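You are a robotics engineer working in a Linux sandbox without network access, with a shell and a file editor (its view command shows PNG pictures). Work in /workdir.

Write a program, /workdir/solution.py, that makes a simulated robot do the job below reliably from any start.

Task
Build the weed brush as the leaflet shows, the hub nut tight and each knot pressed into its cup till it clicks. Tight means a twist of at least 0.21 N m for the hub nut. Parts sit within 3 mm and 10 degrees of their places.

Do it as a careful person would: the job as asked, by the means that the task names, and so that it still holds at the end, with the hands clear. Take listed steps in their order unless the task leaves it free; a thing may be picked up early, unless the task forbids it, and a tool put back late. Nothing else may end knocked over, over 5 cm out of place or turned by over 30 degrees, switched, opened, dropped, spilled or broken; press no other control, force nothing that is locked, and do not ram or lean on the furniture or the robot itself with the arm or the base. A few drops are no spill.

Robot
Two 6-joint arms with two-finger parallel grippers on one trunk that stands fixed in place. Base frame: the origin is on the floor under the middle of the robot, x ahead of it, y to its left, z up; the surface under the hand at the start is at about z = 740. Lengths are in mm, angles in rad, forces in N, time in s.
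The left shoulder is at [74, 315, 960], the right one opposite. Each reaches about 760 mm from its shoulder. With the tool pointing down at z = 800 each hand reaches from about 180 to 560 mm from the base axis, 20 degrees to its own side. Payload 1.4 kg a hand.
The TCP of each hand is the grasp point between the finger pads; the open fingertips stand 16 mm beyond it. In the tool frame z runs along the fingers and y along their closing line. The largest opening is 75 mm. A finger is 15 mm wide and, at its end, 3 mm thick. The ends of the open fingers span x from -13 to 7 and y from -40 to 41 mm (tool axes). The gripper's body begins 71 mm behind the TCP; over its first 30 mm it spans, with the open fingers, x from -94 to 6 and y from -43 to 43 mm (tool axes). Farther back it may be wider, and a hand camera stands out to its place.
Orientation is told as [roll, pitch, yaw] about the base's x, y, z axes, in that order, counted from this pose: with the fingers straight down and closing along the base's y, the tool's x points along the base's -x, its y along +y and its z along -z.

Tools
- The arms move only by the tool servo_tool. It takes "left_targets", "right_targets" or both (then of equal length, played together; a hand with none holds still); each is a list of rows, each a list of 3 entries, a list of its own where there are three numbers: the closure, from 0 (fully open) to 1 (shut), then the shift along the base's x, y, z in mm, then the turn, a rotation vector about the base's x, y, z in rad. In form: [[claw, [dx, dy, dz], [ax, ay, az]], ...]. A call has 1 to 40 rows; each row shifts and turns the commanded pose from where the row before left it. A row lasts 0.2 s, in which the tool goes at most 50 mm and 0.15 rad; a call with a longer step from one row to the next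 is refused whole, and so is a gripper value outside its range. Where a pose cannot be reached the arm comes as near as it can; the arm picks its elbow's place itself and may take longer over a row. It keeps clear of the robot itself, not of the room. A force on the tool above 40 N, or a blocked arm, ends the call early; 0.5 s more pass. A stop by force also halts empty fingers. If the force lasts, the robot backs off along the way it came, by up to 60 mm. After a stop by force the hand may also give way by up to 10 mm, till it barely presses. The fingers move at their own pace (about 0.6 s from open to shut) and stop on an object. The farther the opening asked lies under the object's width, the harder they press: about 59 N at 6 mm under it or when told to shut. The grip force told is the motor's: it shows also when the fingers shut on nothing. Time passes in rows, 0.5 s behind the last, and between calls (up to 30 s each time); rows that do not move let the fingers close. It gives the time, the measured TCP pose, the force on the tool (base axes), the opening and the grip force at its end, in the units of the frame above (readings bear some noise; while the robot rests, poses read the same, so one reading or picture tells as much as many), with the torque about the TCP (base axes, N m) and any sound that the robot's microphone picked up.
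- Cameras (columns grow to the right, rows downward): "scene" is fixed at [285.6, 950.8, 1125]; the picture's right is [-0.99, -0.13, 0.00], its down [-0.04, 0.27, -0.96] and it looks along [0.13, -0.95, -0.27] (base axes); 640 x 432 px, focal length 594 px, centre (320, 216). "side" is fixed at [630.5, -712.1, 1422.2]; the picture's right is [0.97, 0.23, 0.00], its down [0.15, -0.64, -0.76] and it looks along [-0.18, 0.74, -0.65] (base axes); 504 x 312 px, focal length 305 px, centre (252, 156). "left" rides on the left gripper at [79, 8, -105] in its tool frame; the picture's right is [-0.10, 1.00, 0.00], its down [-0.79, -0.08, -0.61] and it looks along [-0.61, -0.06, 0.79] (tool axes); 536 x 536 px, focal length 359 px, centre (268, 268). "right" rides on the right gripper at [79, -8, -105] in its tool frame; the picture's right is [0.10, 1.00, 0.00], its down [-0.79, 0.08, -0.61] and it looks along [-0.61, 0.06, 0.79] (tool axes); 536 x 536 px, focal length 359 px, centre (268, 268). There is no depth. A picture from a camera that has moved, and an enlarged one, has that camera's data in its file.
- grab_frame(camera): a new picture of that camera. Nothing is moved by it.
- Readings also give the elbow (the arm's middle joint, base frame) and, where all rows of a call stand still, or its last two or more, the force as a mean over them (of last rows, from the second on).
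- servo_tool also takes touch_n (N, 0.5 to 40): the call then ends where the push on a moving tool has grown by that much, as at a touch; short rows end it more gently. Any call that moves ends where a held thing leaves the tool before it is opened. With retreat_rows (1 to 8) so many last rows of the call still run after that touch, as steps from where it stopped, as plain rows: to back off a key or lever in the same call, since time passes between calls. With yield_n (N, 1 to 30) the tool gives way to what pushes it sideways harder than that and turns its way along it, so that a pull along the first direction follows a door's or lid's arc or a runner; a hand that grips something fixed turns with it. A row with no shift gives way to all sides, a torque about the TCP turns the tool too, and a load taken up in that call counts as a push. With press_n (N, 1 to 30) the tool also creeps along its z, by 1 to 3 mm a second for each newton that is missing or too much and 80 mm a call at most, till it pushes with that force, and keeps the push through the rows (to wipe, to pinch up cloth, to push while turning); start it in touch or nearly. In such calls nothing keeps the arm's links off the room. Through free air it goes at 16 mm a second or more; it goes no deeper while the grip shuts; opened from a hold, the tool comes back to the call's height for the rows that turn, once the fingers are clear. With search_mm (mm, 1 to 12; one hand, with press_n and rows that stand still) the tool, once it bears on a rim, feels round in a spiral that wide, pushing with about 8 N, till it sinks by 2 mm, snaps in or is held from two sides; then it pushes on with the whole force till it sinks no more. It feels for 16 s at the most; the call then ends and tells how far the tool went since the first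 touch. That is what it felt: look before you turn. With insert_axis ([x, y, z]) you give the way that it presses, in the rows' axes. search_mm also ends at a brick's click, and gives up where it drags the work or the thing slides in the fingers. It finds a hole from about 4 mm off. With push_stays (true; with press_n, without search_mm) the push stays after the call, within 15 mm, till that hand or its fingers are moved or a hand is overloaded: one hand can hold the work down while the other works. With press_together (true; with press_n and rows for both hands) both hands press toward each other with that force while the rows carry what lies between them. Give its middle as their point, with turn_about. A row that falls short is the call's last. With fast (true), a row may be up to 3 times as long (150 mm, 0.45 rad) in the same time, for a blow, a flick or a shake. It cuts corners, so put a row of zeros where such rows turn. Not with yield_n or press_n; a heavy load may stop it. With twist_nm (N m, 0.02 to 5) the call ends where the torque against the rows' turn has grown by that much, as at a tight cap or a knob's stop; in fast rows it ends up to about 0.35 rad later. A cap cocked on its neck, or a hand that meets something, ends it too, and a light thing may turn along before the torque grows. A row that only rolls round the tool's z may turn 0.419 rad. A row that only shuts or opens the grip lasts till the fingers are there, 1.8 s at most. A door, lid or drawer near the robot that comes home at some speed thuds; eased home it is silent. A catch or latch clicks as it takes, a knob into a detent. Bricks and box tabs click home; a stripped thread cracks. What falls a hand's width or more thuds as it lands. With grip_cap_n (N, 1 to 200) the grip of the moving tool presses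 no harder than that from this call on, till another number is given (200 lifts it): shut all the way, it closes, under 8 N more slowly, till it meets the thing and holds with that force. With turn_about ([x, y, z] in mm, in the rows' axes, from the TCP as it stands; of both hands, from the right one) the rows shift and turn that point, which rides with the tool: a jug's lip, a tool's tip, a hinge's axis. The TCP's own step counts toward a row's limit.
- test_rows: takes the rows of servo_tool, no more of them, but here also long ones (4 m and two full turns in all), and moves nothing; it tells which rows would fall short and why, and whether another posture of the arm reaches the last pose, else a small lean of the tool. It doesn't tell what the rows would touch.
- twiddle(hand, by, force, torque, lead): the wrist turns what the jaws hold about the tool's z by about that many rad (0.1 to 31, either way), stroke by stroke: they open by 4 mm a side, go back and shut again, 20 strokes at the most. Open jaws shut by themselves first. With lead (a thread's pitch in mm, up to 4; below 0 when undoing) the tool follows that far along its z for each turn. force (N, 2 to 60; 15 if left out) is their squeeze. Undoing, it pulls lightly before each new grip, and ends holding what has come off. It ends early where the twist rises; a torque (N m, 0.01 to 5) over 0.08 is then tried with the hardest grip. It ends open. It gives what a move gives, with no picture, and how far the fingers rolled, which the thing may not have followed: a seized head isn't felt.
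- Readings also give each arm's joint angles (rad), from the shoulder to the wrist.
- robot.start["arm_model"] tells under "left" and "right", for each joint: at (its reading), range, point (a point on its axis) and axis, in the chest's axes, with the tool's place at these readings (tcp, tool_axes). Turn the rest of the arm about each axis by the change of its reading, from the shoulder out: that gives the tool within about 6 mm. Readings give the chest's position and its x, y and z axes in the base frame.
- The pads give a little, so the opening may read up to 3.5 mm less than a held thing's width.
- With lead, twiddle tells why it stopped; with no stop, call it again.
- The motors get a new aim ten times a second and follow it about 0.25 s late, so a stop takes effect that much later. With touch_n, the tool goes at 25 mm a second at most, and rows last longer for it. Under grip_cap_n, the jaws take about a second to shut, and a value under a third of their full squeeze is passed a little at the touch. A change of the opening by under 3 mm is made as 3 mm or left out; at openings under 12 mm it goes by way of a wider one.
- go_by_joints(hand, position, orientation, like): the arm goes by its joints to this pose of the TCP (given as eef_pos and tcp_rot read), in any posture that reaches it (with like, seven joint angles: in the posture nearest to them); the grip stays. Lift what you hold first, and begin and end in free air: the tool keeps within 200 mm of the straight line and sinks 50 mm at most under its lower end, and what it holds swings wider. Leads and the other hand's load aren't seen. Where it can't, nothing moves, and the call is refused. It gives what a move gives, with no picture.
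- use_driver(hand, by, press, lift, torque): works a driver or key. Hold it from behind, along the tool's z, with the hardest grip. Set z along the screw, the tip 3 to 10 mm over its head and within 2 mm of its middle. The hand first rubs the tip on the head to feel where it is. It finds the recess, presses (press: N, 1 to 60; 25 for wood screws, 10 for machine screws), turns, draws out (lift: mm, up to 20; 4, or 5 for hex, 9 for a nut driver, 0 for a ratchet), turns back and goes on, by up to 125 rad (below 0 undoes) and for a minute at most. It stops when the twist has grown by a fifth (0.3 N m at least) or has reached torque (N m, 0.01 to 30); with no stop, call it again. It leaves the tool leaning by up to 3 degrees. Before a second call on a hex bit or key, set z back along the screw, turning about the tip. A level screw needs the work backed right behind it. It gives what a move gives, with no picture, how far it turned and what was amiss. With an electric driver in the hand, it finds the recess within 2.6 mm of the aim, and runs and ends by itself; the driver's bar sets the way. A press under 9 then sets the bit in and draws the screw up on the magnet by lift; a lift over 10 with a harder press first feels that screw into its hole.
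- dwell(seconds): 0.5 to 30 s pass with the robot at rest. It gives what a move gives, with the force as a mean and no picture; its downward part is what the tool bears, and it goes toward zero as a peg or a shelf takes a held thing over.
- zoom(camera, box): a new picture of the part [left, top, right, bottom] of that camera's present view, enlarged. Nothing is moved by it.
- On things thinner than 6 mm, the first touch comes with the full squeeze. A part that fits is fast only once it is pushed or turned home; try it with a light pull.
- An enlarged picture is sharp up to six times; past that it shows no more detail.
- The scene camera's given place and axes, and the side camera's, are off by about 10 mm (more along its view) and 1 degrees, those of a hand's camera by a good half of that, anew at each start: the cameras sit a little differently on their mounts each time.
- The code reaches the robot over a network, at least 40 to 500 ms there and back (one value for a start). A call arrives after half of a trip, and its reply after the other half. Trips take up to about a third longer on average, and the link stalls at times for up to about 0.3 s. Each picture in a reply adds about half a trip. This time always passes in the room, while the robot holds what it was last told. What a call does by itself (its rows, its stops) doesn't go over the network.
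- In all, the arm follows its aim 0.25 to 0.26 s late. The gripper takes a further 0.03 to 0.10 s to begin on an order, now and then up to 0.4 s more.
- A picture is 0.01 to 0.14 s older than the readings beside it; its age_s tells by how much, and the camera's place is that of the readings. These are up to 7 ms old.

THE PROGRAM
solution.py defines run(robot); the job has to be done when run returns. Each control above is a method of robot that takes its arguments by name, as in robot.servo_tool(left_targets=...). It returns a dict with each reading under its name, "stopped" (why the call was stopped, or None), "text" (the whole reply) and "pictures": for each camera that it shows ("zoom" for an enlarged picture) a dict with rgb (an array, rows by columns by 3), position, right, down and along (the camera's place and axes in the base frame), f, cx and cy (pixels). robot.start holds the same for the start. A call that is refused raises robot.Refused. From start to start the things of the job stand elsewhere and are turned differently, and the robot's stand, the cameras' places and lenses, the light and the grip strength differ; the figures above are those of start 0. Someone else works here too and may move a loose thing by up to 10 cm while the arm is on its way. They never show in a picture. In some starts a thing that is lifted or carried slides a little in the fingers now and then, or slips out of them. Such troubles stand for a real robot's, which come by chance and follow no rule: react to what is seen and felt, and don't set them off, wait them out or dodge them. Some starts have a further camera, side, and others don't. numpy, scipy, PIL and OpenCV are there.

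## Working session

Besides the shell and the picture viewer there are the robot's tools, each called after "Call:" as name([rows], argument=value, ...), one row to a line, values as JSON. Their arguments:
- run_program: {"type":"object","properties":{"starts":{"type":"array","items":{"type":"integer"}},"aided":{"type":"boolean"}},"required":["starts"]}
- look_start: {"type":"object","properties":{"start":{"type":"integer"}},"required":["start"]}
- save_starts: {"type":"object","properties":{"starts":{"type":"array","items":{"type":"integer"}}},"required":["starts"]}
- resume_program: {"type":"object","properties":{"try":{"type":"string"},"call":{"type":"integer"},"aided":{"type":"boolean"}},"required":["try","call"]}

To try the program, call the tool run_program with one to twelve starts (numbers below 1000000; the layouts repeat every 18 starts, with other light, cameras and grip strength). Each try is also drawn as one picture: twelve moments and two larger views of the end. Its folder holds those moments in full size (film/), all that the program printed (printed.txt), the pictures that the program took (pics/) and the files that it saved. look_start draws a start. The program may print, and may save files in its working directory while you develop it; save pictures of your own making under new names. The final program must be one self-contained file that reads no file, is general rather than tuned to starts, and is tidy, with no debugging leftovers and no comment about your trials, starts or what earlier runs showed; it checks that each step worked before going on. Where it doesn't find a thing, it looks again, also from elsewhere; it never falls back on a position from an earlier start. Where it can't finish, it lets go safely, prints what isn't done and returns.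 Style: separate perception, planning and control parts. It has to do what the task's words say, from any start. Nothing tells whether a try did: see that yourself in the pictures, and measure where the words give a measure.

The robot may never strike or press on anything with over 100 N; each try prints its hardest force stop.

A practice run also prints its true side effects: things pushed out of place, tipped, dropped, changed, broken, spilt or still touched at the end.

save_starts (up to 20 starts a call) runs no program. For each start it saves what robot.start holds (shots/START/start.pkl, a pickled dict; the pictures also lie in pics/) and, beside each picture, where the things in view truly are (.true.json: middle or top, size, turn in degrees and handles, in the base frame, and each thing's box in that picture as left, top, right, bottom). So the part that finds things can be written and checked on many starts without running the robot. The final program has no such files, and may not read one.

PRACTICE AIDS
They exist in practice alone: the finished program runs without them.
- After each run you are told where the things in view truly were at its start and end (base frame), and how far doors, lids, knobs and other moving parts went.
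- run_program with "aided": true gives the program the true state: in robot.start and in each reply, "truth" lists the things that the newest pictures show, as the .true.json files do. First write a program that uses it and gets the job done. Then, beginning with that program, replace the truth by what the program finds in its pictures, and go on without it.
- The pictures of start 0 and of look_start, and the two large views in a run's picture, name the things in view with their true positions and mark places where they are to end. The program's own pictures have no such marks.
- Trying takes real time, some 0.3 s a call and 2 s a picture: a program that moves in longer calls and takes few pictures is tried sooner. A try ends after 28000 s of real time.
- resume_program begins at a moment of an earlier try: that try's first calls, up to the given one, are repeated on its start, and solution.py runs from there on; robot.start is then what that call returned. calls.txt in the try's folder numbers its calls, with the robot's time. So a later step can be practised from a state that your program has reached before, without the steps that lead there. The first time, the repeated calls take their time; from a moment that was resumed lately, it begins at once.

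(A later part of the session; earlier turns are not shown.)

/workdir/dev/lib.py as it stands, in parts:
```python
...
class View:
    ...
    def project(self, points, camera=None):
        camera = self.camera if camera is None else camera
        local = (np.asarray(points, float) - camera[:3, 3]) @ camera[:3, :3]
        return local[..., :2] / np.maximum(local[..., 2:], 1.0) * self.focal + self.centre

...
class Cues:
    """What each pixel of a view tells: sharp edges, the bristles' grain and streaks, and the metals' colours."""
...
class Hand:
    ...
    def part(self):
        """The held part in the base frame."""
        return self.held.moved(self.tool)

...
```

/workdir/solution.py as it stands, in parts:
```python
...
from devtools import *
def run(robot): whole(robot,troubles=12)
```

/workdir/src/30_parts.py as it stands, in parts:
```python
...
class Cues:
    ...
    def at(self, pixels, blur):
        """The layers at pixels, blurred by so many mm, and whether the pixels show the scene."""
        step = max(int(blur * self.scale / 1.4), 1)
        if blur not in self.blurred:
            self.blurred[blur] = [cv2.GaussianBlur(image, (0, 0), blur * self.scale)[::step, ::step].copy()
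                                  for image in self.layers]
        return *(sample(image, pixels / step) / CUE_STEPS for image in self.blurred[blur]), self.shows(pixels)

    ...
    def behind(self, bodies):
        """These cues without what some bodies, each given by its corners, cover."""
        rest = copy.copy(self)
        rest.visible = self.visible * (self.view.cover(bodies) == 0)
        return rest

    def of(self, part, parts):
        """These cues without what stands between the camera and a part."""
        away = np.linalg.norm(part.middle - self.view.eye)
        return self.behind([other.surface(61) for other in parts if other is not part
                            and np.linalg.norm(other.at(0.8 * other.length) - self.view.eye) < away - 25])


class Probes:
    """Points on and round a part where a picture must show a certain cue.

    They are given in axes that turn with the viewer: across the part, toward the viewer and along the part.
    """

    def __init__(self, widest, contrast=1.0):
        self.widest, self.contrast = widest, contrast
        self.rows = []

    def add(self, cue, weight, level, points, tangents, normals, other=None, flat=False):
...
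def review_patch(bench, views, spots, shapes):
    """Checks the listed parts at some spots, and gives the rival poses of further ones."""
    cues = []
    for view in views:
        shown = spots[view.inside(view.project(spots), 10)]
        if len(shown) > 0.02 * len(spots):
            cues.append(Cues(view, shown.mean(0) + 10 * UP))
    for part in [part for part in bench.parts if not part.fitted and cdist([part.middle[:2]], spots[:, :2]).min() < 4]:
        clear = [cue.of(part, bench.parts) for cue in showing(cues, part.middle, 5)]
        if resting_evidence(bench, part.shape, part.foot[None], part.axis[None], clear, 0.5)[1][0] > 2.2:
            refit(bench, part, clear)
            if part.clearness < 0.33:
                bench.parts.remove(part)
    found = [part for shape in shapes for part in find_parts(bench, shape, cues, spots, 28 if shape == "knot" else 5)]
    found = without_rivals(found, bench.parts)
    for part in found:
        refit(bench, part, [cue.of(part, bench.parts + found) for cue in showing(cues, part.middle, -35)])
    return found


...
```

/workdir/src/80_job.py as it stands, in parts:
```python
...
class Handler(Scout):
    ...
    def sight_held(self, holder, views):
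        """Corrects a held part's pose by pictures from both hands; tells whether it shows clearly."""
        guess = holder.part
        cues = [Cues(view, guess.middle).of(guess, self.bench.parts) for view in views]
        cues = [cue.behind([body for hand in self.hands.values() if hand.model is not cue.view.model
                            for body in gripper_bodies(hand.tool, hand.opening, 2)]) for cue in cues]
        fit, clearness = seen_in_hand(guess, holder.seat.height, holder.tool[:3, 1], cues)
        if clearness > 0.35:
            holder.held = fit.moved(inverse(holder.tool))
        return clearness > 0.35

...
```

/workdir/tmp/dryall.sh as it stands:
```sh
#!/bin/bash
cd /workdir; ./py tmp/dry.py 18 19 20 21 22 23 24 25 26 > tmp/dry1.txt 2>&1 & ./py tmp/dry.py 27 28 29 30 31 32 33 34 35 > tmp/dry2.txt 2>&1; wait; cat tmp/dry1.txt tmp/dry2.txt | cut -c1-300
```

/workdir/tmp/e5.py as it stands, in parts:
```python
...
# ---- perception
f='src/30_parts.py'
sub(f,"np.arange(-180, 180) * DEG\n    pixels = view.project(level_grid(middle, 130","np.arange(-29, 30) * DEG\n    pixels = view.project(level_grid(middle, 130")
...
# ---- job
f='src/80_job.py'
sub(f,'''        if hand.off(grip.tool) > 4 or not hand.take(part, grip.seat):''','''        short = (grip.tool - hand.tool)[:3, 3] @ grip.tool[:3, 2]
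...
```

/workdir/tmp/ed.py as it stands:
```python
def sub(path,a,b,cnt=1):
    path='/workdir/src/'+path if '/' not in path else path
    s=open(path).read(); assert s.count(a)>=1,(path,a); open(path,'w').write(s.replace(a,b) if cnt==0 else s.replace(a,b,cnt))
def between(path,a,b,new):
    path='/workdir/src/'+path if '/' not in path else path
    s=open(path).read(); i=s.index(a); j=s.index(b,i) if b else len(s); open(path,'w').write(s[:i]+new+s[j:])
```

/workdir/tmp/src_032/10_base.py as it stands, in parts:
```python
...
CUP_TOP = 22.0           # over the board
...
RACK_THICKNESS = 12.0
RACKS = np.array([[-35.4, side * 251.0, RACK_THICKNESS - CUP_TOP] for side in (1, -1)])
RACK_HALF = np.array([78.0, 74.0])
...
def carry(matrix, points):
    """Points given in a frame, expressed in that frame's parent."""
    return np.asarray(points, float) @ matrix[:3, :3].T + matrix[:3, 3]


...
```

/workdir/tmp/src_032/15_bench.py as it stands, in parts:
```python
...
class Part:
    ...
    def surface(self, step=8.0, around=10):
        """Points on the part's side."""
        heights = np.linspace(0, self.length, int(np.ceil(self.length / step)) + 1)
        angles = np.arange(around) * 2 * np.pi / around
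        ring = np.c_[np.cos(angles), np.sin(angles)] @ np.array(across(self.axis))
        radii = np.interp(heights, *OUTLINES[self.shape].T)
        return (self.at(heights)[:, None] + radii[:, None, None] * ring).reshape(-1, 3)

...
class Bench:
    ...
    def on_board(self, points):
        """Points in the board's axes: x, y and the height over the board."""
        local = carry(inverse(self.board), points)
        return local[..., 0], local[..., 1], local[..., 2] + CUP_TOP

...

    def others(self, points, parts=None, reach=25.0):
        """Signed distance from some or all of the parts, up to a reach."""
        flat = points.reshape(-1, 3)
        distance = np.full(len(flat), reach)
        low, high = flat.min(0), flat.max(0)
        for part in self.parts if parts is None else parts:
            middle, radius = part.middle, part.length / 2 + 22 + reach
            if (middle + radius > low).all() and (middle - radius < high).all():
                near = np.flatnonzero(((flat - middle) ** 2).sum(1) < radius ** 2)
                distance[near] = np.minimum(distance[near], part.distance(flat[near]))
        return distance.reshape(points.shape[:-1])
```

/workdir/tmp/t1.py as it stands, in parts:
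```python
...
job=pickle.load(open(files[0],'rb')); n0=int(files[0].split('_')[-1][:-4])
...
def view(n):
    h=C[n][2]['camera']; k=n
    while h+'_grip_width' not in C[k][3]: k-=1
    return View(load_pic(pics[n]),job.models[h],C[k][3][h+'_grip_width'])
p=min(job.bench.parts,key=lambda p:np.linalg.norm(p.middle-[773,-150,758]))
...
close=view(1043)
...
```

```bash
cd /workdir; grep -n "^RACKS\|^RACK_HALF\|^RACK_THICK" src/10_base.py; cat > tmp/e1.py <<'E'
import sys; sys.path.insert(0,'tmp')
from ed import *
between('src/30_parts.py','    def of(self, part, parts):','\n\nclass Probes:','''    def of(self, part, bench, unlisted=()):
        """These cues without the racks and the parts that stand between the camera and a part."""
        eye = self.view.eye
        return self.behind(bench.racks_before(part, eye) + [
            other.surface(61) for other in [*bench.parts, *unlisted] if other is not part
            and np.linalg.norm(other.at(0.8 * other.length) - eye) < np.linalg.norm(part.middle - eye) - 25])
''')
sub('src/30_parts.py','cue.of(part, bench.parts) for','cue.of(part, bench) for')
sub('src/30_parts.py','cue.of(part, bench.parts + found) for','cue.of(part, bench, found) for')
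sub('src/80_job.py','.of(guess, self.bench.parts)','.of(guess, self.bench)')
sub('src/15_bench.py','''    def others(self, points, parts=None''','''    def racks_before(self, part, eye):
        """The racks, each by its corners, that lie between an eye and a part beside them."""
        points = np.transpose(self.on_board(np.array([part.foot, part.at(part.length), eye])))[:, :2]
        box = np.array(list(itertools.product(*(RACK_HALF[:, None] * [1, -1]), (-CUP_TOP, RACK_THICKNESS - CUP_TOP))))
        racks = []
        for middle in RACKS[:, :2]:
            outside = np.c_[points - middle, middle - points] > np.tile(RACK_HALF, 2)
            sides = outside[0] & outside[1]
            if sides.any() and not outside[2, sides].any():
                racks.append(carry(self.board, box + np.r_[middle, 0]))
        return racks

    def others(self, points, parts=None''')
E
python3 tmp/e1.py; grep -n "def of" -A10 src/30_parts.py; python3 build.py; ./py tmp/t1.py; cat tmp/surv.py
```

```text
46:RACK_THICKNESS = 12.0
47:RACKS = np.array([[-35.4, side * 251.0, RACK_THICKNESS - CUP_TOP] for side in (1, -1)])
48:RACK_HALF = np.array([78.0, 74.0])
69:    def of(self, part, bench, unlisted=()):
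70-        """These cues without the racks and the parts that stand between the camera and a part."""
71-        eye = self.view.eye
72-        return self.behind(bench.racks_before(part, eye) + [
73-            other.surface(61) for other in [*bench.parts, *unlisted] if other is not part
74-            and np.linalg.norm(other.at(0.8 * other.length) - eye) < np.linalg.norm(part.middle - eye) - 25])
75-
76-
77-class Probes:
78-    """Points on and round a part where a picture must show a certain cue.
79-
[ 773.85 -149.72  758.75] [-0.92 -0.37  0.09] None
close (array([ 782.44, -146.78,  758.75]), array([-0.93, -0.35,  0.09]), 0.51, True)
62 elev 33 alone (array([ 773.85, -149.72,  758.75]), array([-0.92, -0.37,  0.09]), 0.83, True) with (array([ 782.44, -146.78,  758.75]), array([-0.93, -0.35,  0.09]), 0.51, True)
66 elev 35 alone (array([ 773.85, -149.72,  758.75]), array([-0.92, -0.37,  0.09]), 0.83, True) with (array([ 776.65, -147.43,  758.75]), array([-0.91, -0.4 ,  0.09]), 0.45, True)
68 elev 35 alone (array([ 773.41, -148.64,  758.75]), array([-0.93, -0.37,  0.09]), 0.8, True) with (array([ 774.45, -148.53,  758.75]), array([-0.92, -0.38,  0.09]), 0.61, True)
74 elev 33 alone (array([ 774.02, -146.98,  758.75]), array([-0.92, -0.37,  0.09]), 0.93, True) with (array([ 774.34, -147.23,  758.75]), array([-0.92, -0.38,  0.09]), 0.68, True)
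import sys; sys.path.insert(0,'/workdir/dev')
from data import *
exec(sys.argv[2])
for s in range(18+int(sys.argv[1]),36,2):
    S=load(s); b=Bench(S['disc']); _,ref=pickle.load(open(f'tmp/bench{s}.pkl','rb'))
    spots=level_spots(b,3.0); found=without_rivals([p for patch in np.array_split(spots,len(spots)//5000+1) for p in review_patch(b,S['views'],patch,['knot'])],[])
    true=[np.array(t['centre']) for t in S['things'] if t['name'].endswith('knot')]+[k.middle for k in ref.listed('knot')]
    ok=[min(np.linalg.norm(p.middle-t) for t in true)<7 for p in found]
    T=sorted((round(p.clearness,2),p.colour[:2]) for p,o in zip(found,ok) if o); F=sorted([(round(p.clearness,2),*p.middle[:2].round().astype(int)) for p,o in zip(found,ok) if not o])[::-1]
    print(s,len(T),*[f'{a}{c}' for a,c in T[:4]],'| false',*F[:3],flush=True)
```

```bash
cd /workdir; cat >> tmp/t1.py <<'E'
b=job.bench
print(np.transpose(b.on_board(np.array([p.foot,p.at(61),close.eye]))),RACKS,len(b.racks_before(p,close.eye)))
for r in b.racks_before(p,close.eye): print(((r-close.eye)@close.camera[:3,2]).round())
im=close.rgb.copy(); c=Cues(close,p.middle).of(p,b); im[c.visible==0]//=2
for u in close.project(p.surface(6,16)): cv2.circle(im,tuple(int(x) for x in u),1,(0,255,0),-1)
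cv2.imwrite('tmp/a.png',im[...,::-1])
E
./py tmp/t1.py | tail -6
```

```text
74 elev 33 alone (array([ 774.02, -146.98,  758.75]), array([-0.92, -0.37,  0.09]), 0.93, True) with (array([ 774.34, -147.23,  758.75]), array([-0.92, -0.38,  0.09]), 0.68, True)
[[ 113.47 -245.32    7.01]
 [  57.63 -221.38   12.49]
 [-102.79 -147.74   74.98]] [[ -35.4  251.   -10. ]
 [ -35.4 -251.   -10. ]] 1
[153. 152. 199. 198.   5.   4.  52.  51.]
```

View /workdir/tmp/a.png

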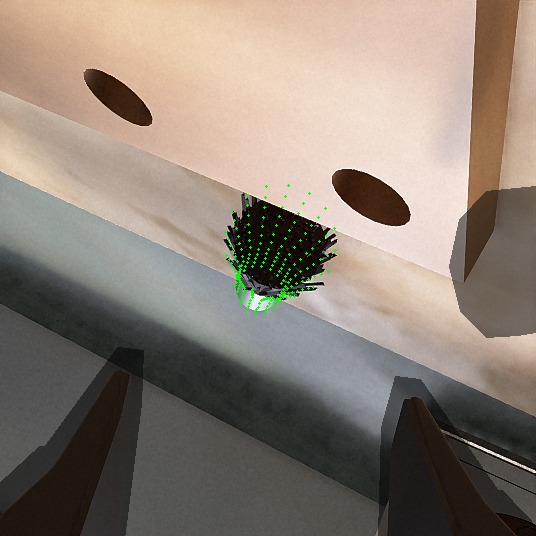

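```bash
cd /workdir; cat > tmp/e1.py <<'E'
import sys; sys.path.insert(0,'tmp')
from ed import *
between('src/15_bench.py','    def racks_before(self, part, eye):','    def others(self','''    def racks_before(self, part, eye):
        """The near portions of the racks, each by its corners, that lie between an eye and a part beside them."""
        points = np.transpose(self.on_board(np.array([part.foot, part.at(part.length), eye])))[:, :2]
        racks = []
        for middle in RACKS[:, :2]:
            outside = np.c_[points - middle, middle - points] > np.tile(RACK_HALF, 2)
            sides = outside[0] & outside[1]
            low, high = np.maximum(middle - RACK_HALF, points[:2].min(0) - 50), np.minimum(middle + RACK_HALF, points[:2].max(0) + 50)
            if sides.any() and not outside[2, sides].any() and (low < high).all():
                racks.append(carry(self.board, list(itertools.product(*zip(low, high), (-CUP_TOP, RACKS[0, 2])))))
        return racks

''')
E
python3 tmp/e1.py; python3 build.py; ./py tmp/t1.py | head -7; (./py tmp/surv.py 0 pass > tmp/s0.txt 2>&1 & ./py tmp/surv.py 1 pass > tmp/s1.txt 2>&1; wait); cat tmp/s0.txt tmp/s1.txt
```

```text
[ 773.85 -149.72  758.75] [-0.92 -0.37  0.09] None
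close (array([ 777.36, -148.4 ,  758.75]), array([-0.93, -0.35,  0.09]), 0.56, True)
62 elev 33 alone (array([ 773.85, -149.72,  758.75]), array([-0.92, -0.37,  0.09]), 0.83, True) with (array([ 777.36, -148.4 ,  758.75]), array([-0.93, -0.35,  0.09]), 0.56, True)
66 elev 35 alone (array([ 773.85, -149.72,  758.75]), array([-0.92, -0.37,  0.09]), 0.83, True) with (array([ 774.17, -147.93,  758.75]), array([-0.92, -0.39,  0.09]), 0.52, True)
68 elev 35 alone (array([ 773.42, -148.64,  758.75]), array([-0.93, -0.37,  0.09]), 0.8, True) with (array([ 773.24, -149.17,  758.75]), array([-0.92, -0.38,  0.09]), 0.69, True)
74 elev 33 alone (array([ 774.02, -146.98,  758.75]), array([-0.92, -0.37,  0.09]), 0.93, True) with (array([ 774.3 , -147.26,  758.75]), array([-0.92, -0.38,  0.09]), 0.72, True)
[[ 113.47 -245.32    7.01]
18 18 0.56bl 0.59bl 0.64bl 0.65bl | false
20 18 0.39bl 0.45wh 0.5bl 0.58br | false
22 18 0.58bl 0.59br 0.59wh 0.64br | false
24 18 0.54wh 0.59bl 0.59br 0.62wh | false
26 18 0.54wh 0.57wh 0.58br 0.6br | false
28 18 0.49br 0.53br 0.53br 0.53wh | false
30 18 0.57bl 0.57br 0.61wh 0.63wh | false
32 18 0.57wh 0.62bl 0.63br 0.64bl | false
34 18 0.55wh 0.6bl 0.62wh 0.62wh | false
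19 18 0.52br 0.53wh 0.58bl 0.62bl | false
21 18 0.46bl 0.5wh 0.52bl 0.54br | false
23 18 0.46bl 0.57bl 0.61wh 0.64wh | false
25 18 0.49br 0.56br 0.57br 0.58wh | false
27 18 0.52br 0.54bl 0.55br 0.56wh | false
29 18 0.46bl 0.47wh 0.54bl 0.55bl | false
31 18 0.36bl 0.51br 0.54wh 0.56bl | false
33 18 0.32bl 0.48br 0.56bl 0.58wh | false
35 18 0.54br 0.56wh 0.58bl 0.63 | false
```

```bash
cd /workdir; for d in runs/029_* runs/03[0-2]_*; do s=${d##*start}; echo -n "${d:5:3}:$((s%18)) "; done; echo; cat solution.py; sed -i 's/troubles=12/troubles=16/' solution.py; timeout 550 tmp/dryall.sh | tail -20
```

```text
029:2 029:5 029:6 029:7 029:15 029:16 030:0 031:2 032:8 032:9 032:0 032:1 032:2 032:3 032:4 032:6 032:10 032:16 
import sys; sys.path.insert(0,'/workdir/dev')
from devtools import *
def run(robot): whole(robot,troubles=12)
18 pass [1.  1.3 1.3] x [-40. -40.] sim 1192 calls 494 cpu 33 left [[], [], []] []
19 pass [1.1 1.2 2.1] x [-40. -40.] sim 1148 calls 467 cpu 33 left [[], [], []] []
20 pass [1.  1.4 2.3] x [-40.  10.] sim 1221 calls 502 cpu 37 left [[], [], []] []
21 pass [1.2 2.2 3.1] x [-40. -40.] sim 1217 calls 508 cpu 29 left [[], [], []] []
22 pass [0.9 1.8 2.8] x [-40.  10.] sim 1259 calls 502 cpu 40 left [[], [], []] []
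23 pass [0.9 1.3 3.1] x [-40. -15.] sim 1242 calls 503 cpu 39 left [[], [], []] []
24 pass [1.1 2.4 2.8] x [-40.  10.] sim 1219 calls 493 cpu 37 left [[], [], []] []
25 pass [1.4 2.3 2.8] x [-40. -40.] sim 1226 calls 513 cpu 35 left [[], [], []] []
26 pass [1.  1.7 2.3] x [-40. -40.] sim 1222 calls 498 cpu 39 left [[3], [], []] []
27 pass [1.1 1.9 3.1] x [-40. -40.] sim 1251 calls 524 cpu 42 left [[], [], []] []
28 pass [1.4 3.1 7.2] x [-40. -40.] sim 1271 calls 534 cpu 28 left [[], [], []] []
29 pass [0.9 1.2 1.3] x [-40.  10.] sim 1139 calls 467 cpu 32 left [[], [], []] []
30 pass [1.2 2.4 4.1] x [-40. -40.] sim 1265 calls 532 cpu 37 left [[], [], []] []
31 pass [1.1 1.9 2.3] x [-40. -40.] sim 1251 calls 523 cpu 33 left [[], [], []] []
32 pass [1.2 2.4 2.6] x [-40. -40.] sim 1157 calls 475 cpu 33 left [[], [], []] []
33 pass [0.9 1.8 2.3] x [-40. -15.] sim 1241 calls 504 cpu 37 left [[], [], []] []
  LAY hub
34 pass [1.5 2.8 3.8] x [-40.  10.] sim 1259 calls 531 cpu 22 left [[], [], []] []
35 pass [1.  2.2 2.9] x [-40.  10.] sim 1175 calls 475 cpu 33 left [[], [], []] []
```

Call:
run_program(starts=[95,97,98,101,102,103,104,105,106,107], aided=true)

```text
start 95: the program ran to its end; ended at 1495 s after 793 calls; force stops 0; side effects: none; picture: runs/033_start95/film.png
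truly, at the start (base frame, mm): drive hub middle [305.0, 256.0, 756.0], turned -4.0 degrees; hub nut middle [579.0, -336.0, 759.0], turned -41.0 degrees; white knot middle [431.0, 143.0, 759.0], turned 55.0 degrees; white knot middle [542.0, 266.0, 758.0], turned 126.0 degrees; white knot middle [530.0, 177.0, 758.0], turned 113.0 degrees; white knot middle [403.0, -174.0, 758.0], turned -90.0 degrees; white knot middle [360.0, -271.0, 779.0], turned -90.0 degrees; white knot middle [355.0, -366.0, 759.0], turned -4.0 degrees; brown knot middle [529.0, 134.0, 758.0], turned 107.0 degrees; brown knot middle [420.0, 231.0, 779.0], turned -90.0 degrees; brown knot middle [330.0, 171.0, 758.0], turned 10.0 degrees; brown knot middle [478.0, -159.0, 758.0], turned 69.0 degrees; brown knot middle [420.0, -271.0, 779.0], turned -90.0 degrees; brown knot middle [405.0, -382.0, 758.0], turned -10.0 degrees; black knot middle [480.0, 175.0, 779.0], turned -90.0 degrees; black knot middle [527.0, 210.0, 758.0], turned -68.0 degrees
truly, at the end (base frame, mm): drive hub middle [456.0, -20.0, 766.0], turned 90.0 degrees; hub nut middle [456.0, -20.0, 784.0], turned -20.0 degrees; white knot middle [407.0, 9.0, 790.0], turned 152.0 degrees; white knot middle [455.0, -76.0, 790.0], turned -167.0 degrees; white knot middle [456.0, 36.0, 790.0], turned 70.0 degrees; white knot middle [407.0, -47.0, 790.0], turned -70.0 degrees; white knot middle [504.0, -48.0, 790.0], turned -68.0 degrees; white knot middle [504.0, 8.0, 790.0], turned -114.0 degrees; brown knot middle [404.0, -107.0, 790.0], turned -163.0 degrees; brown knot middle [557.0, -21.0, 790.0], turned -109.0 degrees; brown knot middle [406.0, 68.0, 790.0], turned 107.0 degrees; brown knot middle [355.0, -19.0, 790.0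], turned 148.0 degrees; brown knot middle [505.0, -108.0, 790.0], turned -69.0 degrees; brown knot middle [507.0, 67.0, 790.0], turned -137.0 degrees; black knot middle [544.0, 30.0, 790.0], turned -100.0 degrees; black knot middle [368.0, -69.0, 790.0], turned 135.0 degrees

start 97: the program ran to its end; ended at 1550 s after 784 calls; force stops 0; side effects: none; picture: runs/033_start97/film.png
truly, at the start (base frame, mm): drive hub middle [345.0, 230.0, 756.0], turned -66.0 degrees; hub nut middle [357.0, -105.0, 759.0], turned 8.0 degrees; white knot middle [410.0, 225.0, 779.0], turned -90.0 degrees; white knot middle [410.0, 281.0, 779.0], turned -90.0 degrees; white knot middle [385.0, 363.0, 758.0], turned 145.0 degrees; white knot middle [368.0, -175.0, 758.0], turned -176.0 degrees; white knot middle [410.0, -221.0, 779.0], turned -90.0 degrees; white knot middle [436.0, -342.0, 758.0], turned -51.0 degrees; brown knot middle [465.0, 183.0, 759.0], turned 144.0 degrees; brown knot middle [582.0, 324.0, 758.0], turned 31.0 degrees; brown knot middle [470.0, 337.0, 779.0], turned -90.0 degrees; brown knot middle [497.0, -130.0, 758.0], turned -96.0 degrees; brown knot middle [470.0, -221.0, 779.0], turned -90.0 degrees; brown knot middle [334.0, -54.0, 757.0], turned -173.0 degrees; black knot middle [586.0, 180.0, 758.0], turned -33.0 degrees; black knot middle [525.0, 183.0, 758.0], turned -40.0 degrees
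truly, at the end (base frame, mm): drive hub middle [506.0, 30.0, 766.0], turned -89.0 degrees; hub nut middle [506.0, 31.0, 784.0], turned 15.0 degrees; white knot middle [554.0, 59.0, 790.0], turned -103.0 degrees; white knot middle [555.0, 3.0, 790.0], turned -119.0 degrees; white knot middle [506.0, -25.0, 790.0], turned -176.0 degrees; white knot middle [458.0, 2.0, 790.0], turned 133.0 degrees; white knot middle [506.0, 87.0, 790.0], turned -63.0 degrees; white knot middle [457.0, 58.0, 790.0], turned -158.0 degrees; brown knot middle [455.0, 118.0, 790.0], turned 137.0 degrees; brown knot middle [456.0, -57.0, 790.0], turned 49.0 degrees; brown knot middle [607.0, 31.0, 790.0], turned -117.0 degrees; brown knot middle [405.0, 30.0, 790.0], turned -101.0 degrees; brown knot middle [557.0, -57.0, 790.0], turned -77.0 degrees; brown knot middle [556.0, 118.0, 790.0], turned -1.0 degrees; black knot middle [594.0, -19.0, 790.0], turned -2.0 degrees; black knot middle [419.0, -20.0, 790.0], turned 180.0 degrees

start 98: the program ran to its end; ended at 1784 s after 827 calls; force stops 0; side effects: none; picture: runs/033_start98/film.png
truly, at the start (base frame, mm): drive hub middle [278.0, 190.0, 756.0], turned 152.0 degrees; hub nut middle [296.0, -147.0, 759.0], turned 135.0 degrees; white knot middle [377.0, 181.0, 758.0], turned 134.0 degrees; white knot middle [360.0, 281.0, 779.0], turned -90.0 degrees; white knot middle [326.0, 361.0, 758.0], turned 89.0 degrees; white knot middle [360.0, -165.0, 779.0], turned -90.0 degrees; white knot middle [351.0, -130.0, 758.0], turned -84.0 degrees; white knot middle [475.0, -327.0, 758.0], turned -85.0 degrees; brown knot middle [420.0, 225.0, 779.0], turned -90.0 degrees; brown knot middle [420.0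, 281.0, 779.0], turned -90.0 degrees; brown knot middle [464.0, 186.0, 758.0], turned 95.0 degrees; brown knot middle [510.0, -122.0, 758.0], turned 109.0 degrees; brown knot middle [512.0, -172.0, 758.0], turned -177.0 degrees; brown knot middle [578.0, -189.0, 758.0], turned 78.0 degrees; black knot middle [542.0, 184.0, 758.0], turned -179.0 degrees; black knot middle [521.0, 252.0, 759.0], turned -154.0 degrees
truly, at the end (base frame, mm): drive hub middle [453.0, 31.0, 766.0], turned 150.0 degrees; hub nut middle [453.0, 30.0, 784.0], turned 105.0 degrees; white knot middle [454.0, -26.0, 790.0], turned -158.0 degrees; white knot middle [501.0, 59.0, 790.0], turned -112.0 degrees; white knot middle [404.0, 58.0, 790.0], turned -28.0 degrees; white knot middle [502.0, 3.0, 790.0], turned -78.0 degrees; white knot middle [405.0, 2.0, 790.0], turned 47.0 degrees; white knot middle [453.0, 86.0, 790.0], turned -43.0 degrees; brown knot middle [554.0, 31.0, 790.0], turned -105.0 degrees; brown knot middle [503.0, 118.0, 790.0], turned -106.0 degrees; brown knot middle [402.0, 117.0, 790.0], turned 161.0 degrees; brown knot middle [505.0, -57.0, 790.0], turned -158.0 degrees; brown knot middle [352.0, 29.0, 790.0], turned -89.0 degrees; brown knot middle [404.0, -58.0, 790.0], turned 125.0 degrees; black knot middle [541.0, -19.0, 790.0], turned 39.0 degrees; black knot middle [365.0, 80.0, 790.0], turned 74.0 degrees

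start 101: the program ran to its end; ended at 903 s after 425 calls; force stops 0; side effects: none; picture: runs/033_start101/film.png
truly, at the start (base frame, mm): drive hub middle [384.0, 392.0, 756.0], turned 62.0 degrees; hub nut middle [296.0, -205.0, 759.0], turned -48.0 degrees; white knot middle [532.0, 184.0, 758.0], turned 43.0 degrees; white knot middle [360.0, 281.0, 779.0], turned -90.0 degrees; white knot middle [360.0, 337.0, 779.0], turned -90.0 degrees; white knot middle [360.0, -165.0, 779.0], turned -90.0 degrees; white knot middle [546.0, -240.0, 758.0], turned -69.0 degrees; white knot middle [298.0, -112.0, 758.0], turned 73.0 degrees; brown knot middle [420.0, 225.0, 779.0], turned -90.0 degrees; brown knot middle [523.0, 278.0, 758.0], turned 37.0 degrees; brown knot middle [537.0, 317.0, 758.0], turned 40.0 degrees; brown knot middle [420.0, -165.0, 779.0], turned -90.0 degrees; brown knot middle [537.0, -113.0, 758.0], turned 11.0 degrees; brown knot middle [454.0, -316.0, 758.0], turned 67.0 degrees; black knot middle [318.0, 221.0, 758.0], turned -175.0 degrees; black knot middle [480.0, 281.0, 779.0], turned -90.0 degrees
truly, at the end (base frame, mm): drive hub middle [454.0, 30.0, 766.0], turned 30.0 degrees; hub nut middle [455.0, 30.0, 792.0], turned -27.0 degrees; white knot middle [532.0, 184.0, 758.0], turned 43.0 degrees; white knot middle [360.0, 281.0, 779.0], turned -90.0 degrees; white knot middle [360.0, 337.0, 779.0], turned -90.0 degrees; white knot middle [360.0, -165.0, 779.0], turned -90.0 degrees; white knot middle [546.0, -240.0, 758.0], turned -69.0 degrees; white knot middle [298.0, -112.0, 758.0], turned 73.0 degrees; brown knot middle [420.0, 225.0, 779.0], turned -90.0 degrees; brown knot middle [523.0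, 278.0, 758.0], turned 37.0 degrees; brown knot middle [537.0, 317.0, 758.0], turned 40.0 degrees; brown knot middle [420.0, -165.0, 779.0], turned -90.0 degrees; brown knot middle [537.0, -113.0, 758.0], turned 11.0 degrees; brown knot middle [454.0, -316.0, 758.0], turned 67.0 degrees; black knot middle [318.0, 221.0, 758.0], turned -175.0 degrees; black knot middle [480.0, 281.0, 779.0], turned -90.0 degrees

start 102: the program ran to its end; ended at 1816 s after 915 calls; force stops 0; side effects: none; picture: runs/033_start102/film.png
truly, at the start (base frame, mm): drive hub middle [342.0, -91.0, 756.0], turned -141.0 degrees; hub nut middle [436.0, -344.0, 759.0], turned -168.0 degrees; white knot middle [386.0, 175.0, 758.0], turned 0.0 degrees; white knot middle [460.0, 178.0, 758.0], turned 63.0 degrees; white knot middle [410.0, 337.0, 779.0], turned -90.0 degrees; white knot middle [377.0, -156.0, 758.0], turned -172.0 degrees; white knot middle [410.0, -221.0, 779.0], turned -90.0 degrees; white knot middle [353.0, 31.0, 758.0], turned -18.0 degrees; brown knot middle [470.0, 225.0, 779.0], turned -90.0 degrees; brown knot middle [592.0, 284.0, 758.0], turned 14.0 degrees; brown knot middle [579.0, 344.0, 758.0], turned 17.0 degrees; brown knot middle [549.0, -122.0, 758.0], turned 4.0 degrees; brown knot middle [594.0, -124.0, 758.0], turned -115.0 degrees; brown knot middle [373.0, -259.0, 758.0], turned 138.0 degrees; black knot middle [539.0, 196.0, 759.0], turned 57.0 degrees; black knot middle [595.0, 241.0, 758.0], turned -46.0 degrees
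truly, at the end (base frame, mm): drive hub middle [505.0, 30.0, 766.0], turned -91.0 degrees; hub nut middle [505.0, 30.0, 784.0], turned -131.0 degrees; white knot middle [504.0, -26.0, 790.0], turned 105.0 degrees; white knot middle [506.0, 86.0, 790.0], turned 150.0 degrees; white knot middle [554.0, 57.0, 790.0], turned -122.0 degrees; white knot middle [456.0, 3.0, 790.0], turned 138.0 degrees; white knot middle [553.0, 1.0, 790.0], turned -70.0 degrees; white knot middle [457.0, 58.0, 790.0], turned 174.0 degrees; brown knot middle [606.0, 29.0, 790.0], turned -107.0 degrees; brown knot middle [554.0, -58.0, 790.0], turned 157.0 degrees; brown knot middle [455.0, 118.0, 790.0], turned 158.0 degrees; brown knot middle [404.0, 31.0, 790.0], turned 121.0 degrees; brown knot middle [556.0, 117.0, 790.0], turned -35.0 degrees; brown knot middle [453.0, -57.0, 790.0], turned 111.0 degrees; black knot middle [417.0, -20.0, 790.0], turned 65.0 degrees; black knot middle [592.0, -22.0, 790.0], turned -7.0 degrees

start 103: the program ran to its end; ended at 1424 s after 778 calls; force stops 0; side effects: none; picture: runs/033_start103/film.png
truly, at the start (base frame, mm): drive hub middle [343.0, 322.0, 756.0], turned -111.0 degrees; hub nut middle [598.0, -293.0, 759.0], turned -76.0 degrees; white knot middle [438.0, 183.0, 758.0], turned 52.0 degrees; white knot middle [410.0, 281.0, 779.0], turned -90.0 degrees; white knot middle [568.0, 273.0, 758.0], turned -42.0 degrees; white knot middle [410.0, -165.0, 779.0], turned -90.0 degrees; white knot middle [365.0, -228.0, 758.0], turned 177.0 degrees; white knot middle [610.0, -170.0, 758.0], turned 7.0 degrees; brown knot middle [470.0, 225.0, 779.0], turned -90.0 degrees; brown knot middle [470.0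, 281.0, 779.0], turned -90.0 degrees; brown knot middle [550.0, 365.0, 758.0], turned 102.0 degrees; brown knot middle [384.0, -125.0, 758.0], turned 139.0 degrees; brown knot middle [458.0, -114.0, 758.0], turned 108.0 degrees; brown knot middle [445.0, -333.0, 758.0], turned -127.0 degrees; black knot middle [523.0, 172.0, 758.0], turned -101.0 degrees; black knot middle [530.0, 281.0, 779.0], turned -90.0 degrees
truly, at the end (base frame, mm): drive hub middle [506.0, 29.0, 766.0], turned -149.0 degrees; hub nut middle [507.0, 29.0, 784.0], turned -51.0 degrees; white knot middle [508.0, -27.0, 790.0], turned 148.0 degrees; white knot middle [554.0, 59.0, 790.0], turned -116.0 degrees; white knot middle [459.0, 0.0, 790.0], turned 96.0 degrees; white knot middle [556.0, 3.0, 790.0], turned -71.0 degrees; white knot middle [505.0, 85.0, 790.0], turned -41.0 degrees; white knot middle [457.0, 56.0, 790.0], turned -59.0 degrees; brown knot middle [608.0, 33.0, 790.0], turned -109.0 degrees; brown knot middle [554.0, 118.0, 790.0], turned -108.0 degrees; brown knot middle [406.0, 26.0, 790.0], turned 113.0 degrees; brown knot middle [560.0, -56.0, 790.0], turned 111.0 degrees; brown knot middle [459.0, -60.0, 790.0], turned 76.0 degrees; brown knot middle [453.0, 115.0, 790.0], turned -35.0 degrees; black knot middle [510.0, -72.0, 790.0], turned 2.0 degrees; black knot middle [592.0, 83.0, 790.0], turned -104.0 degrees

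start 104: the program ran to its end; ended at 1532 s after 719 calls; force stops 0; side effects: none; picture: runs/033_start104/film.png
truly, at the start (base frame, mm): drive hub middle [305.0, 383.0, 756.0], turned -71.0 degrees; hub nut middle [444.0, -315.0, 759.0], turned -161.0 degrees; white knot middle [325.0, 218.0, 758.0], turned -20.0 degrees; white knot middle [360.0, 281.0, 779.0], turned -90.0 degrees; white knot middle [325.0, 326.0, 758.0], turned -156.0 degrees; white knot middle [360.0, -165.0, 779.0], turned -90.0 degrees; white knot middle [323.0, -220.0, 758.0], turned -149.0 degrees; white knot middle [560.0, -184.0, 758.0], turned -9.0 degrees; brown knot middle [420.0, 225.0, 779.0], turned -90.0 degrees; brown knot middle [530.0, 272.0, 758.0], turned 112.0 degrees; brown knot middle [480.0, 337.0, 779.0], turned -61.0 degrees; brown knot middle [426.0, -115.0, 758.0], turned 93.0 degrees; brown knot middle [420.0, -221.0, 779.0], turned -90.0 degrees; brown knot middle [298.0, -143.0, 758.0], turned 20.0 degrees; black knot middle [473.0, 191.0, 758.0], turned 107.0 degrees; black knot middle [531.0, 217.0, 758.0], turned 66.0 degrees
truly, at the end (base frame, mm): drive hub middle [455.0, 30.0, 766.0], turned -29.0 degrees; hub nut middle [455.0, 30.0, 784.0], turned -67.0 degrees; white knot middle [455.0, -26.0, 790.0], turned -179.0 degrees; white knot middle [503.0, 58.0, 790.0], turned -114.0 degrees; white knot middle [406.0, 2.0, 790.0], turned 96.0 degrees; white knot middle [455.0, 86.0, 790.0], turned -58.0 degrees; white knot middle [406.0, 58.0, 790.0], turned -98.0 degrees; white knot middle [503.0, 2.0, 790.0], turned -9.0 degrees; brown knot middle [505.0, 117.0, 790.0], turned -97.0 degrees; brown knot middle [354.0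, 30.0, 790.0], turned -145.0 degrees; brown knot middle [556.0, 30.0, 790.0], turned -96.0 degrees; brown knot middle [404.0, 117.0, 790.0], turned 142.0 degrees; brown knot middle [505.0, -57.0, 790.0], turned -75.0 degrees; brown knot middle [404.0, -58.0, 790.0], turned 24.0 degrees; black knot middle [367.0, 80.0, 790.0], turned -146.0 degrees; black knot middle [455.0, -71.0, 790.0], turned -162.0 degrees

start 105: the program ran to its end; ended at 1437 s after 778 calls; force stops 0; side effects: none; picture: runs/033_start105/film.png
truly, at the start (base frame, mm): drive hub middle [270.0, 136.0, 755.0], turned -141.0 degrees; hub nut middle [299.0, -103.0, 759.0], turned -160.0 degrees; white knot middle [363.0, 196.0, 779.0], turned -81.0 degrees; white knot middle [323.0, 326.0, 758.0], turned 140.0 degrees; white knot middle [418.0, 191.0, 758.0], turned 74.0 degrees; white knot middle [360.0, -165.0, 779.0], turned -90.0 degrees; white knot middle [322.0, -220.0, 758.0], turned 144.0 degrees; white knot middle [288.0, -334.0, 758.0], turned -165.0 degrees; brown knot middle [420.0, 225.0, 779.0], turned -90.0 degrees; brown knot middle [420.0, 281.0, 779.0], turned -90.0 degrees; brown knot middle [527.0, 239.0, 758.0], turned 180.0 degrees; brown knot middle [360.0, -122.0, 758.0], turned 34.0 degrees; brown knot middle [539.0, -172.0, 758.0], turned 126.0 degrees; brown knot middle [567.0, -308.0, 758.0], turned 138.0 degrees; black knot middle [536.0, 176.0, 758.0], turned -105.0 degrees; black knot middle [538.0, 282.0, 758.0], turned -100.0 degrees
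truly, at the end (base frame, mm): drive hub middle [453.0, 30.0, 766.0], turned 92.0 degrees; hub nut middle [453.0, 30.0, 784.0], turned -151.0 degrees; white knot middle [501.0, 60.0, 790.0], turned -92.0 degrees; white knot middle [455.0, -26.0, 790.0], turned 78.0 degrees; white knot middle [406.0, 0.0, 790.0], turned 123.0 degrees; white knot middle [503.0, 4.0, 790.0], turned -82.0 degrees; white knot middle [404.0, 56.0, 790.0], turned -75.0 degrees; white knot middle [451.0, 86.0, 790.0], turned -59.0 degrees; brown knot middle [554.0, 34.0, 790.0], turned -105.0 degrees; brown knot middle [501.0, 119.0, 790.0], turned -111.0 degrees; brown knot middle [507.0, -56.0, 790.0], turned -167.0 degrees; brown knot middle [352.0, 26.0, 790.0], turned -159.0 degrees; brown knot middle [406.0, -59.0, 790.0], turned -33.0 degrees; brown knot middle [400.0, 116.0, 790.0], turned 143.0 degrees; black knot middle [542.0, -17.0, 790.0], turned 8.0 degrees; black knot middle [457.0, -71.0, 790.0], turned 14.0 degrees

start 106: the program ran to its end; ended at 2190 s after 1027 calls; force stops 0; side effects: none; picture: runs/033_start106/film.png
truly, at the start (base frame, mm): drive hub middle [199.0, 39.0, 754.0], turned -66.0 degrees; hub nut middle [486.0, -192.0, 759.0], turned 45.0 degrees; white knot middle [343.0, 25.0, 779.0], turned -45.0 degrees; white knot middle [303.0, 64.0, 779.0], turned -45.0 degrees; white knot middle [385.0, 67.0, 779.0], turned -22.0 degrees; white knot middle [634.0, -186.0, 758.0], turned -32.0 degrees; white knot middle [658.0, -291.0, 779.0], turned -45.0 degrees; white knot middle [541.0, -313.0, 754.0], turned -67.0 degrees; brown knot middle [480.0, 158.0, 758.0], turned 80.0 degrees; brown knot middle [346.0, 107.0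, 779.0], turned -45.0 degrees; brown knot middle [382.0, 230.0, 758.0], turned 49.0 degrees; brown knot middle [715.0, -99.0, 758.0], turned -121.0 degrees; brown knot middle [585.0, -235.0, 758.0], turned 115.0 degrees; brown knot middle [597.0, -367.0, 755.0], turned -91.0 degrees; black knot middle [428.0, 110.0, 779.0], turned -45.0 degrees; black knot middle [422.0, 208.0, 758.0], turned 118.0 degrees
truly, at the end (base frame, mm): drive hub middle [549.0, -46.0, 766.0], turned -105.0 degrees; hub nut middle [549.0, -46.0, 784.0], turned 39.0 degrees; white knot middle [603.0, -31.0, 790.0], turned -69.0 degrees; white knot middle [589.0, -86.0, 790.0], turned -79.0 degrees; white knot middle [535.0, -101.0, 790.0], turned -48.0 degrees; white knot middle [509.0, -7.0, 790.0], turned 47.0 degrees; white knot middle [495.0, -61.0, 790.0], turned 11.0 degrees; white knot middle [563.0, 8.0, 790.0], turned -17.0 degrees; brown knot middle [577.0, -144.0, 790.0], turned 146.0 degrees; brown knot middle [647.0, -71.0, 790.0], turned -81.0 degrees; brown knot middle [479.0, -119.0, 790.0], turned 10.0 degrees; brown knot middle [451.0, -21.0, 790.0], turned 82.0 degrees; brown knot middle [522.0, 51.0, 790.0], turned -40.0 degrees; brown knot middle [620.0, 26.0, 790.0], turned -37.0 degrees; black knot middle [621.0, -117.0, 790.0], turned -67.0 degrees; black knot middle [524.0, -144.0, 790.0], turned 86.0 degrees

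start 107: the program ran to its end; ended at 1399 s after 707 calls; force stops 0; side effects: none; picture: runs/033_start107/film.png
truly, at the start (base frame, mm): drive hub middle [484.0, 339.0, 756.0], turned 93.0 degrees; hub nut middle [308.0, -217.0, 759.0], turned -2.0 degrees; white knot middle [322.0, 231.0, 758.0], turned 170.0 degrees; white knot middle [540.0, 189.0, 758.0], turned -18.0 degrees; white knot middle [360.0, 287.0, 779.0], turned -90.0 degrees; white knot middle [360.0, -215.0, 779.0], turned -90.0 degrees; white knot middle [360.0, -271.0, 779.0], turned -90.0 degrees; white knot middle [458.0, -400.0, 758.0], turned -42.0 degrees; brown knot middle [530.0, 248.0, 758.0], turned -30.0 degrees; brown knot middle [420.0, 231.0, 779.0], turned -90.0 degrees; brown knot middle [420.0, 287.0, 779.0], turned -90.0 degrees; brown knot middle [394.0, -180.0, 758.0], turned -71.0 degrees; brown knot middle [549.0, -207.0, 758.0], turned -144.0 degrees; brown knot middle [332.0, -356.0, 758.0], turned -152.0 degrees; black knot middle [536.0, 310.0, 758.0], turned -172.0 degrees; black knot middle [412.0, 128.0, 758.0], turned -88.0 degrees
truly, at the end (base frame, mm): drive hub middle [454.0, -21.0, 766.0], turned -90.0 degrees; hub nut middle [454.0, -20.0, 784.0], turned -7.0 degrees; white knot middle [405.0, 7.0, 790.0], turned -134.0 degrees; white knot middle [454.0, 36.0, 790.0], turned 108.0 degrees; white knot middle [502.0, 8.0, 790.0], turned -119.0 degrees; white knot middle [454.0, -76.0, 790.0], turned -77.0 degrees; white knot middle [503.0, -48.0, 790.0], turned -66.0 degrees; white knot middle [406.0, -49.0, 790.0], turned -36.0 degrees; brown knot middle [404.0, -108.0, 790.0], turned -143.0 degrees; brown knot middle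 [505.0, -108.0, 790.0], turned -123.0 degrees; brown knot middle [555.0, -20.0, 790.0], turned -121.0 degrees; brown knot middle [403.0, 67.0, 790.0], turned -138.0 degrees; brown knot middle [353.0, -21.0, 790.0], turned -4.0 degrees; brown knot middle [504.0, 67.0, 790.0], turned -137.0 degrees; black knot middle [453.0, 81.0, 790.0], turned 26.0 degrees; black knot middle [541.0, 30.0, 790.0], turned 164.0 degrees
```

```bash
cd /workdir; for d in runs/033_*; do echo "== $d snaps $(grep -c snap $d/out.txt) $(grep TIGHT $d/out.txt | tr '\n' ' ') $(grep '^END\|^GAVE\|^FOUND' $d/out.txt | tr '\n' ' ')"; grep -n '!!!' $d/out.txt | cut -c1-220; tail -3 $d/out.txt | grep -i "error\|Enough"; done
```

```text
== runs/033_start101 snaps 0  FOUND [('white', 6), ('brown', 6), ('black', 6)] 20 GAVE UP END t= 902.7 free [[0, 1, 2, 3, 4, 5], [6, 8, 10, 12, 14, 16], [7, 9, 11, 13, 15, 17]] 
99:!!! the hub slipped out of the left hand ['fit_hub', 'carry_to', 'enter', 'reach', 'move', 'follow', 'play']
173:!!! the right hand did not get hold of the nut ['run', 'whole', 'go_on', 'persist', 'set_nut', 'carry_to', 'fetch', 'pick']
186:!!! the nut is no longer where it was ['go_on', 'persist', 'set_nut', 'carry_to', 'fetch', 'pick', 'inspect']
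283:!!! the right hand was stopped: it cannot go as far ['persist', 'tighten_nut', 'turn_nut', 'regrip_nut', 'reach', 'move', 'follow', 'play']
293:!!! the right hand was stopped: it cannot go as far ['turn_nut', 'regrip_nut', 'slide_round', 'line', 'trace', 'follow', 'play']
340:!!! the right hand was stopped: it cannot go as far ['persist', 'tighten_nut', 'turn_nut', 'regrip_nut', 'reach', 'move', 'follow', 'play']
349:!!! the right hand was stopped: it cannot go as far ['persist', 'tighten_nut', 'turn_nut', 'regrip_nut', 'reach', 'move', 'follow', 'play']
359:!!! the right hand was stopped: it cannot go as far ['turn_nut', 'regrip_nut', 'slide_round', 'line', 'trace', 'follow', 'play']
407:!!! the right hand was stopped: it cannot go as far ['turn_nut', 'regrip_nut', 'slide_round', 'line', 'trace', 'follow', 'play']
416:!!! the right hand was stopped: it cannot go as far ['persist', 'tighten_nut', 'turn_nut', 'regrip_nut', 'reach', 'move', 'follow', 'play']
426:!!! the right hand was stopped: it cannot go as far ['turn_nut', 'regrip_nut', 'slide_round', 'line', 'trace', 'follow', 'play']
473:!!! the right hand was stopped: it cannot go as far ['persist', 'tighten_nut', 'turn_nut', 'regrip_nut', 'reach', 'move', 'follow', 'play']
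485:!!! the right hand was stopped: it cannot go as far ['turn_nut', 'regrip_nut', 'slide_round', 'line', 'trace', 'follow', 'play']
495:!!! the right hand was stopped: it cannot go as far ['turn_nut', 'regrip_nut', 'slide_round', 'line', 'trace', 'follow', 'play']
544:!!! the right hand was stopped: it cannot go as far ['turn_nut', 'regrip_nut', 'slide_round', 'line', 'trace', 'follow', 'play']
== runs/033_start102 snaps 18 TIGHT 0.44 2160  FOUND [('white', 6), ('brown', 6), ('black', 6)] 20 END t= 1816.0 free [[], [], []] 
142:!!! the right hand did not get hold of the nut ['run', 'whole', 'go_on', 'persist', 'set_nut', 'carry_to', 'fetch', 'pick']
155:!!! the nut is no longer where it was ['go_on', 'persist', 'set_nut', 'carry_to', 'fetch', 'pick', 'inspect']
459:!!! the white knot slipped out of the right hand ['persist', 'fit_knot', 'hand_over', 'reach', 'move', 'follow', 'play']
533:!!! the white knot is no longer where it was ['whole', 'go_on', 'persist', 'fit_knot', 'take_knot', 'pick', 'inspect']
837:!!! the brown knot has moved in the left hand ['<module>', 'run', 'whole', 'go_on', 'persist', 'fit_knot', 'hand_over']
1380:!!! the black knot has moved in the right hand ['<module>', 'run', 'whole', 'go_on', 'persist', 'fit_knot', 'hand_over']
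== runs/033_start103 snaps 18 TIGHT 0.37 2172  FOUND [('white', 6), ('brown', 6), ('black', 6)] 20 END t= 1424.3 free [[], [], []] 
== runs/033_start104 snaps 18 TIGHT 0.43 2166  FOUND [('white', 6), ('brown', 6), ('black', 6)] 20 END t= 1531.8 free [[], [], []] 
== runs/033_start105 snaps 18 TIGHT 0.38 2163  FOUND [('white', 6), ('brown', 6), ('black', 6)] 20 END t= 1437.2 free [[], [], []] 
1242:!!! the right hand was stopped: it cannot go as far ['hand_over', 'close_in', 'slide_round', 'line', 'trace', 'follow', 'play']
== runs/033_start106 snaps 16 TIGHT 0.34 2157  FOUND [('white', 6), ('brown', 6), ('black', 6)] 20 
86:!!! the hub cannot be taken as planned ['go_on', 'persist', 'fit_hub', 'carry_to', 'fetch', 'pick', 'inspect']
97:!!! the hub cannot be taken as planned ['go_on', 'persist', 'fit_hub', 'carry_to', 'fetch', 'pick', 'inspect']
433:!!! the right hand did not get hold of the white knot ['<module>', 'run', 'whole', 'go_on', 'persist', 'fit_knot', 'take_knot', 'pick']
765:!!! the brown knot has moved in the left hand ['<module>', 'run', 'whole', 'go_on', 'persist', 'fit_knot', 'hand_over']
868:!!! the brown knot does not click ['_run_code', '<module>', 'run', 'whole', 'go_on', 'persist', 'fit_knot', 'press_home']
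1328:!!! the right hand did not get hold of the black knot ['<module>', 'run', 'whole', 'go_on', 'persist', 'fit_knot', 'take_knot', 'pick']
1353:!!! the right hand did not get hold of the black knot ['<module>', 'run', 'whole', 'go_on', 'persist', 'fit_knot', 'take_knot', 'pick']
1418:!!! the right hand did not get hold of the black knot ['<module>', 'run', 'whole', 'go_on', 'persist', 'fit_knot', 'take_knot', 'pick']
1431:!!! the black knot is no longer where it was ['whole', 'go_on', 'persist', 'fit_knot', 'take_knot', 'pick', 'inspect']
1444:!!! no hand can bring a black knot to a cup ['_run_code', '<module>', 'run', 'whole', 'go_on', 'persist', 'fit_knot', 'take_knot']
1489:!!! no hand can bring a black knot to a cup ['_run_code', '<module>', 'run', 'whole', 'go_on', 'persist', 'fit_knot', 'take_knot']
1495:!!! no hand can bring a black knot to a cup ['_run_code', '<module>', 'run', 'whole', 'go_on', 'persist', 'fit_knot', 'take_knot']
1501:!!! no hand can bring a black knot to a cup ['_run_code', '<module>', 'run', 'whole', 'go_on', 'persist', 'fit_knot', 'take_knot']
1544:!!! no hand can bring a black knot to a cup ['_run_code', '<module>', 'run', 'whole', 'go_on', 'persist', 'fit_knot', 'take_knot']
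1550:!!! no hand can bring a black knot to a cup ['_run_code', '<module>', 'run', 'whole', 'go_on', 'persist', 'fit_knot', 'take_knot']
1556:!!! no hand can bring a black knot to a cup ['_run_code', '<module>', 'run', 'whole', 'go_on', 'persist', 'fit_knot', 'take_knot']
1601:!!! no hand can bring a black knot to a cup ['_run_code', '<module>', 'run', 'whole', 'go_on', 'persist', 'fit_knot', 'take_knot']
    if count[0]>n: raise Enough()
devtools.Enough
== runs/033_start107 snaps 18 TIGHT 0.4 2172  FOUND [('white', 6), ('brown', 6), ('black', 5)] 20 END t= 1399.2 free [[], [], []] 
== runs/033_start95 snaps 18 TIGHT 0.34 2169  FOUND [('white', 6), ('brown', 6), ('black', 6)] 20 END t= 1495.0 free [[], [], []] 
791:!!! the brown knot slipped out of the right hand ['persist', 'fit_knot', 'hand_over', 'reach', 'move', 'follow', 'play']
== runs/033_start97 snaps 18 TIGHT 0.35 2160  FOUND [('white', 6), ('brown', 6), ('black', 6)] 20 END t= 1549.9 free [[], [], []] 
== runs/033_start98 snaps 18 TIGHT 0.39 2169  FOUND [('white', 6), ('brown', 6), ('black', 6)] 20 END t= 1784.3 free [[], [], []] 
975:!!! the black knot slipped out of the right hand ['persist', 'fit_knot', 'hand_over', 'reach', 'move', 'follow', 'play']
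```

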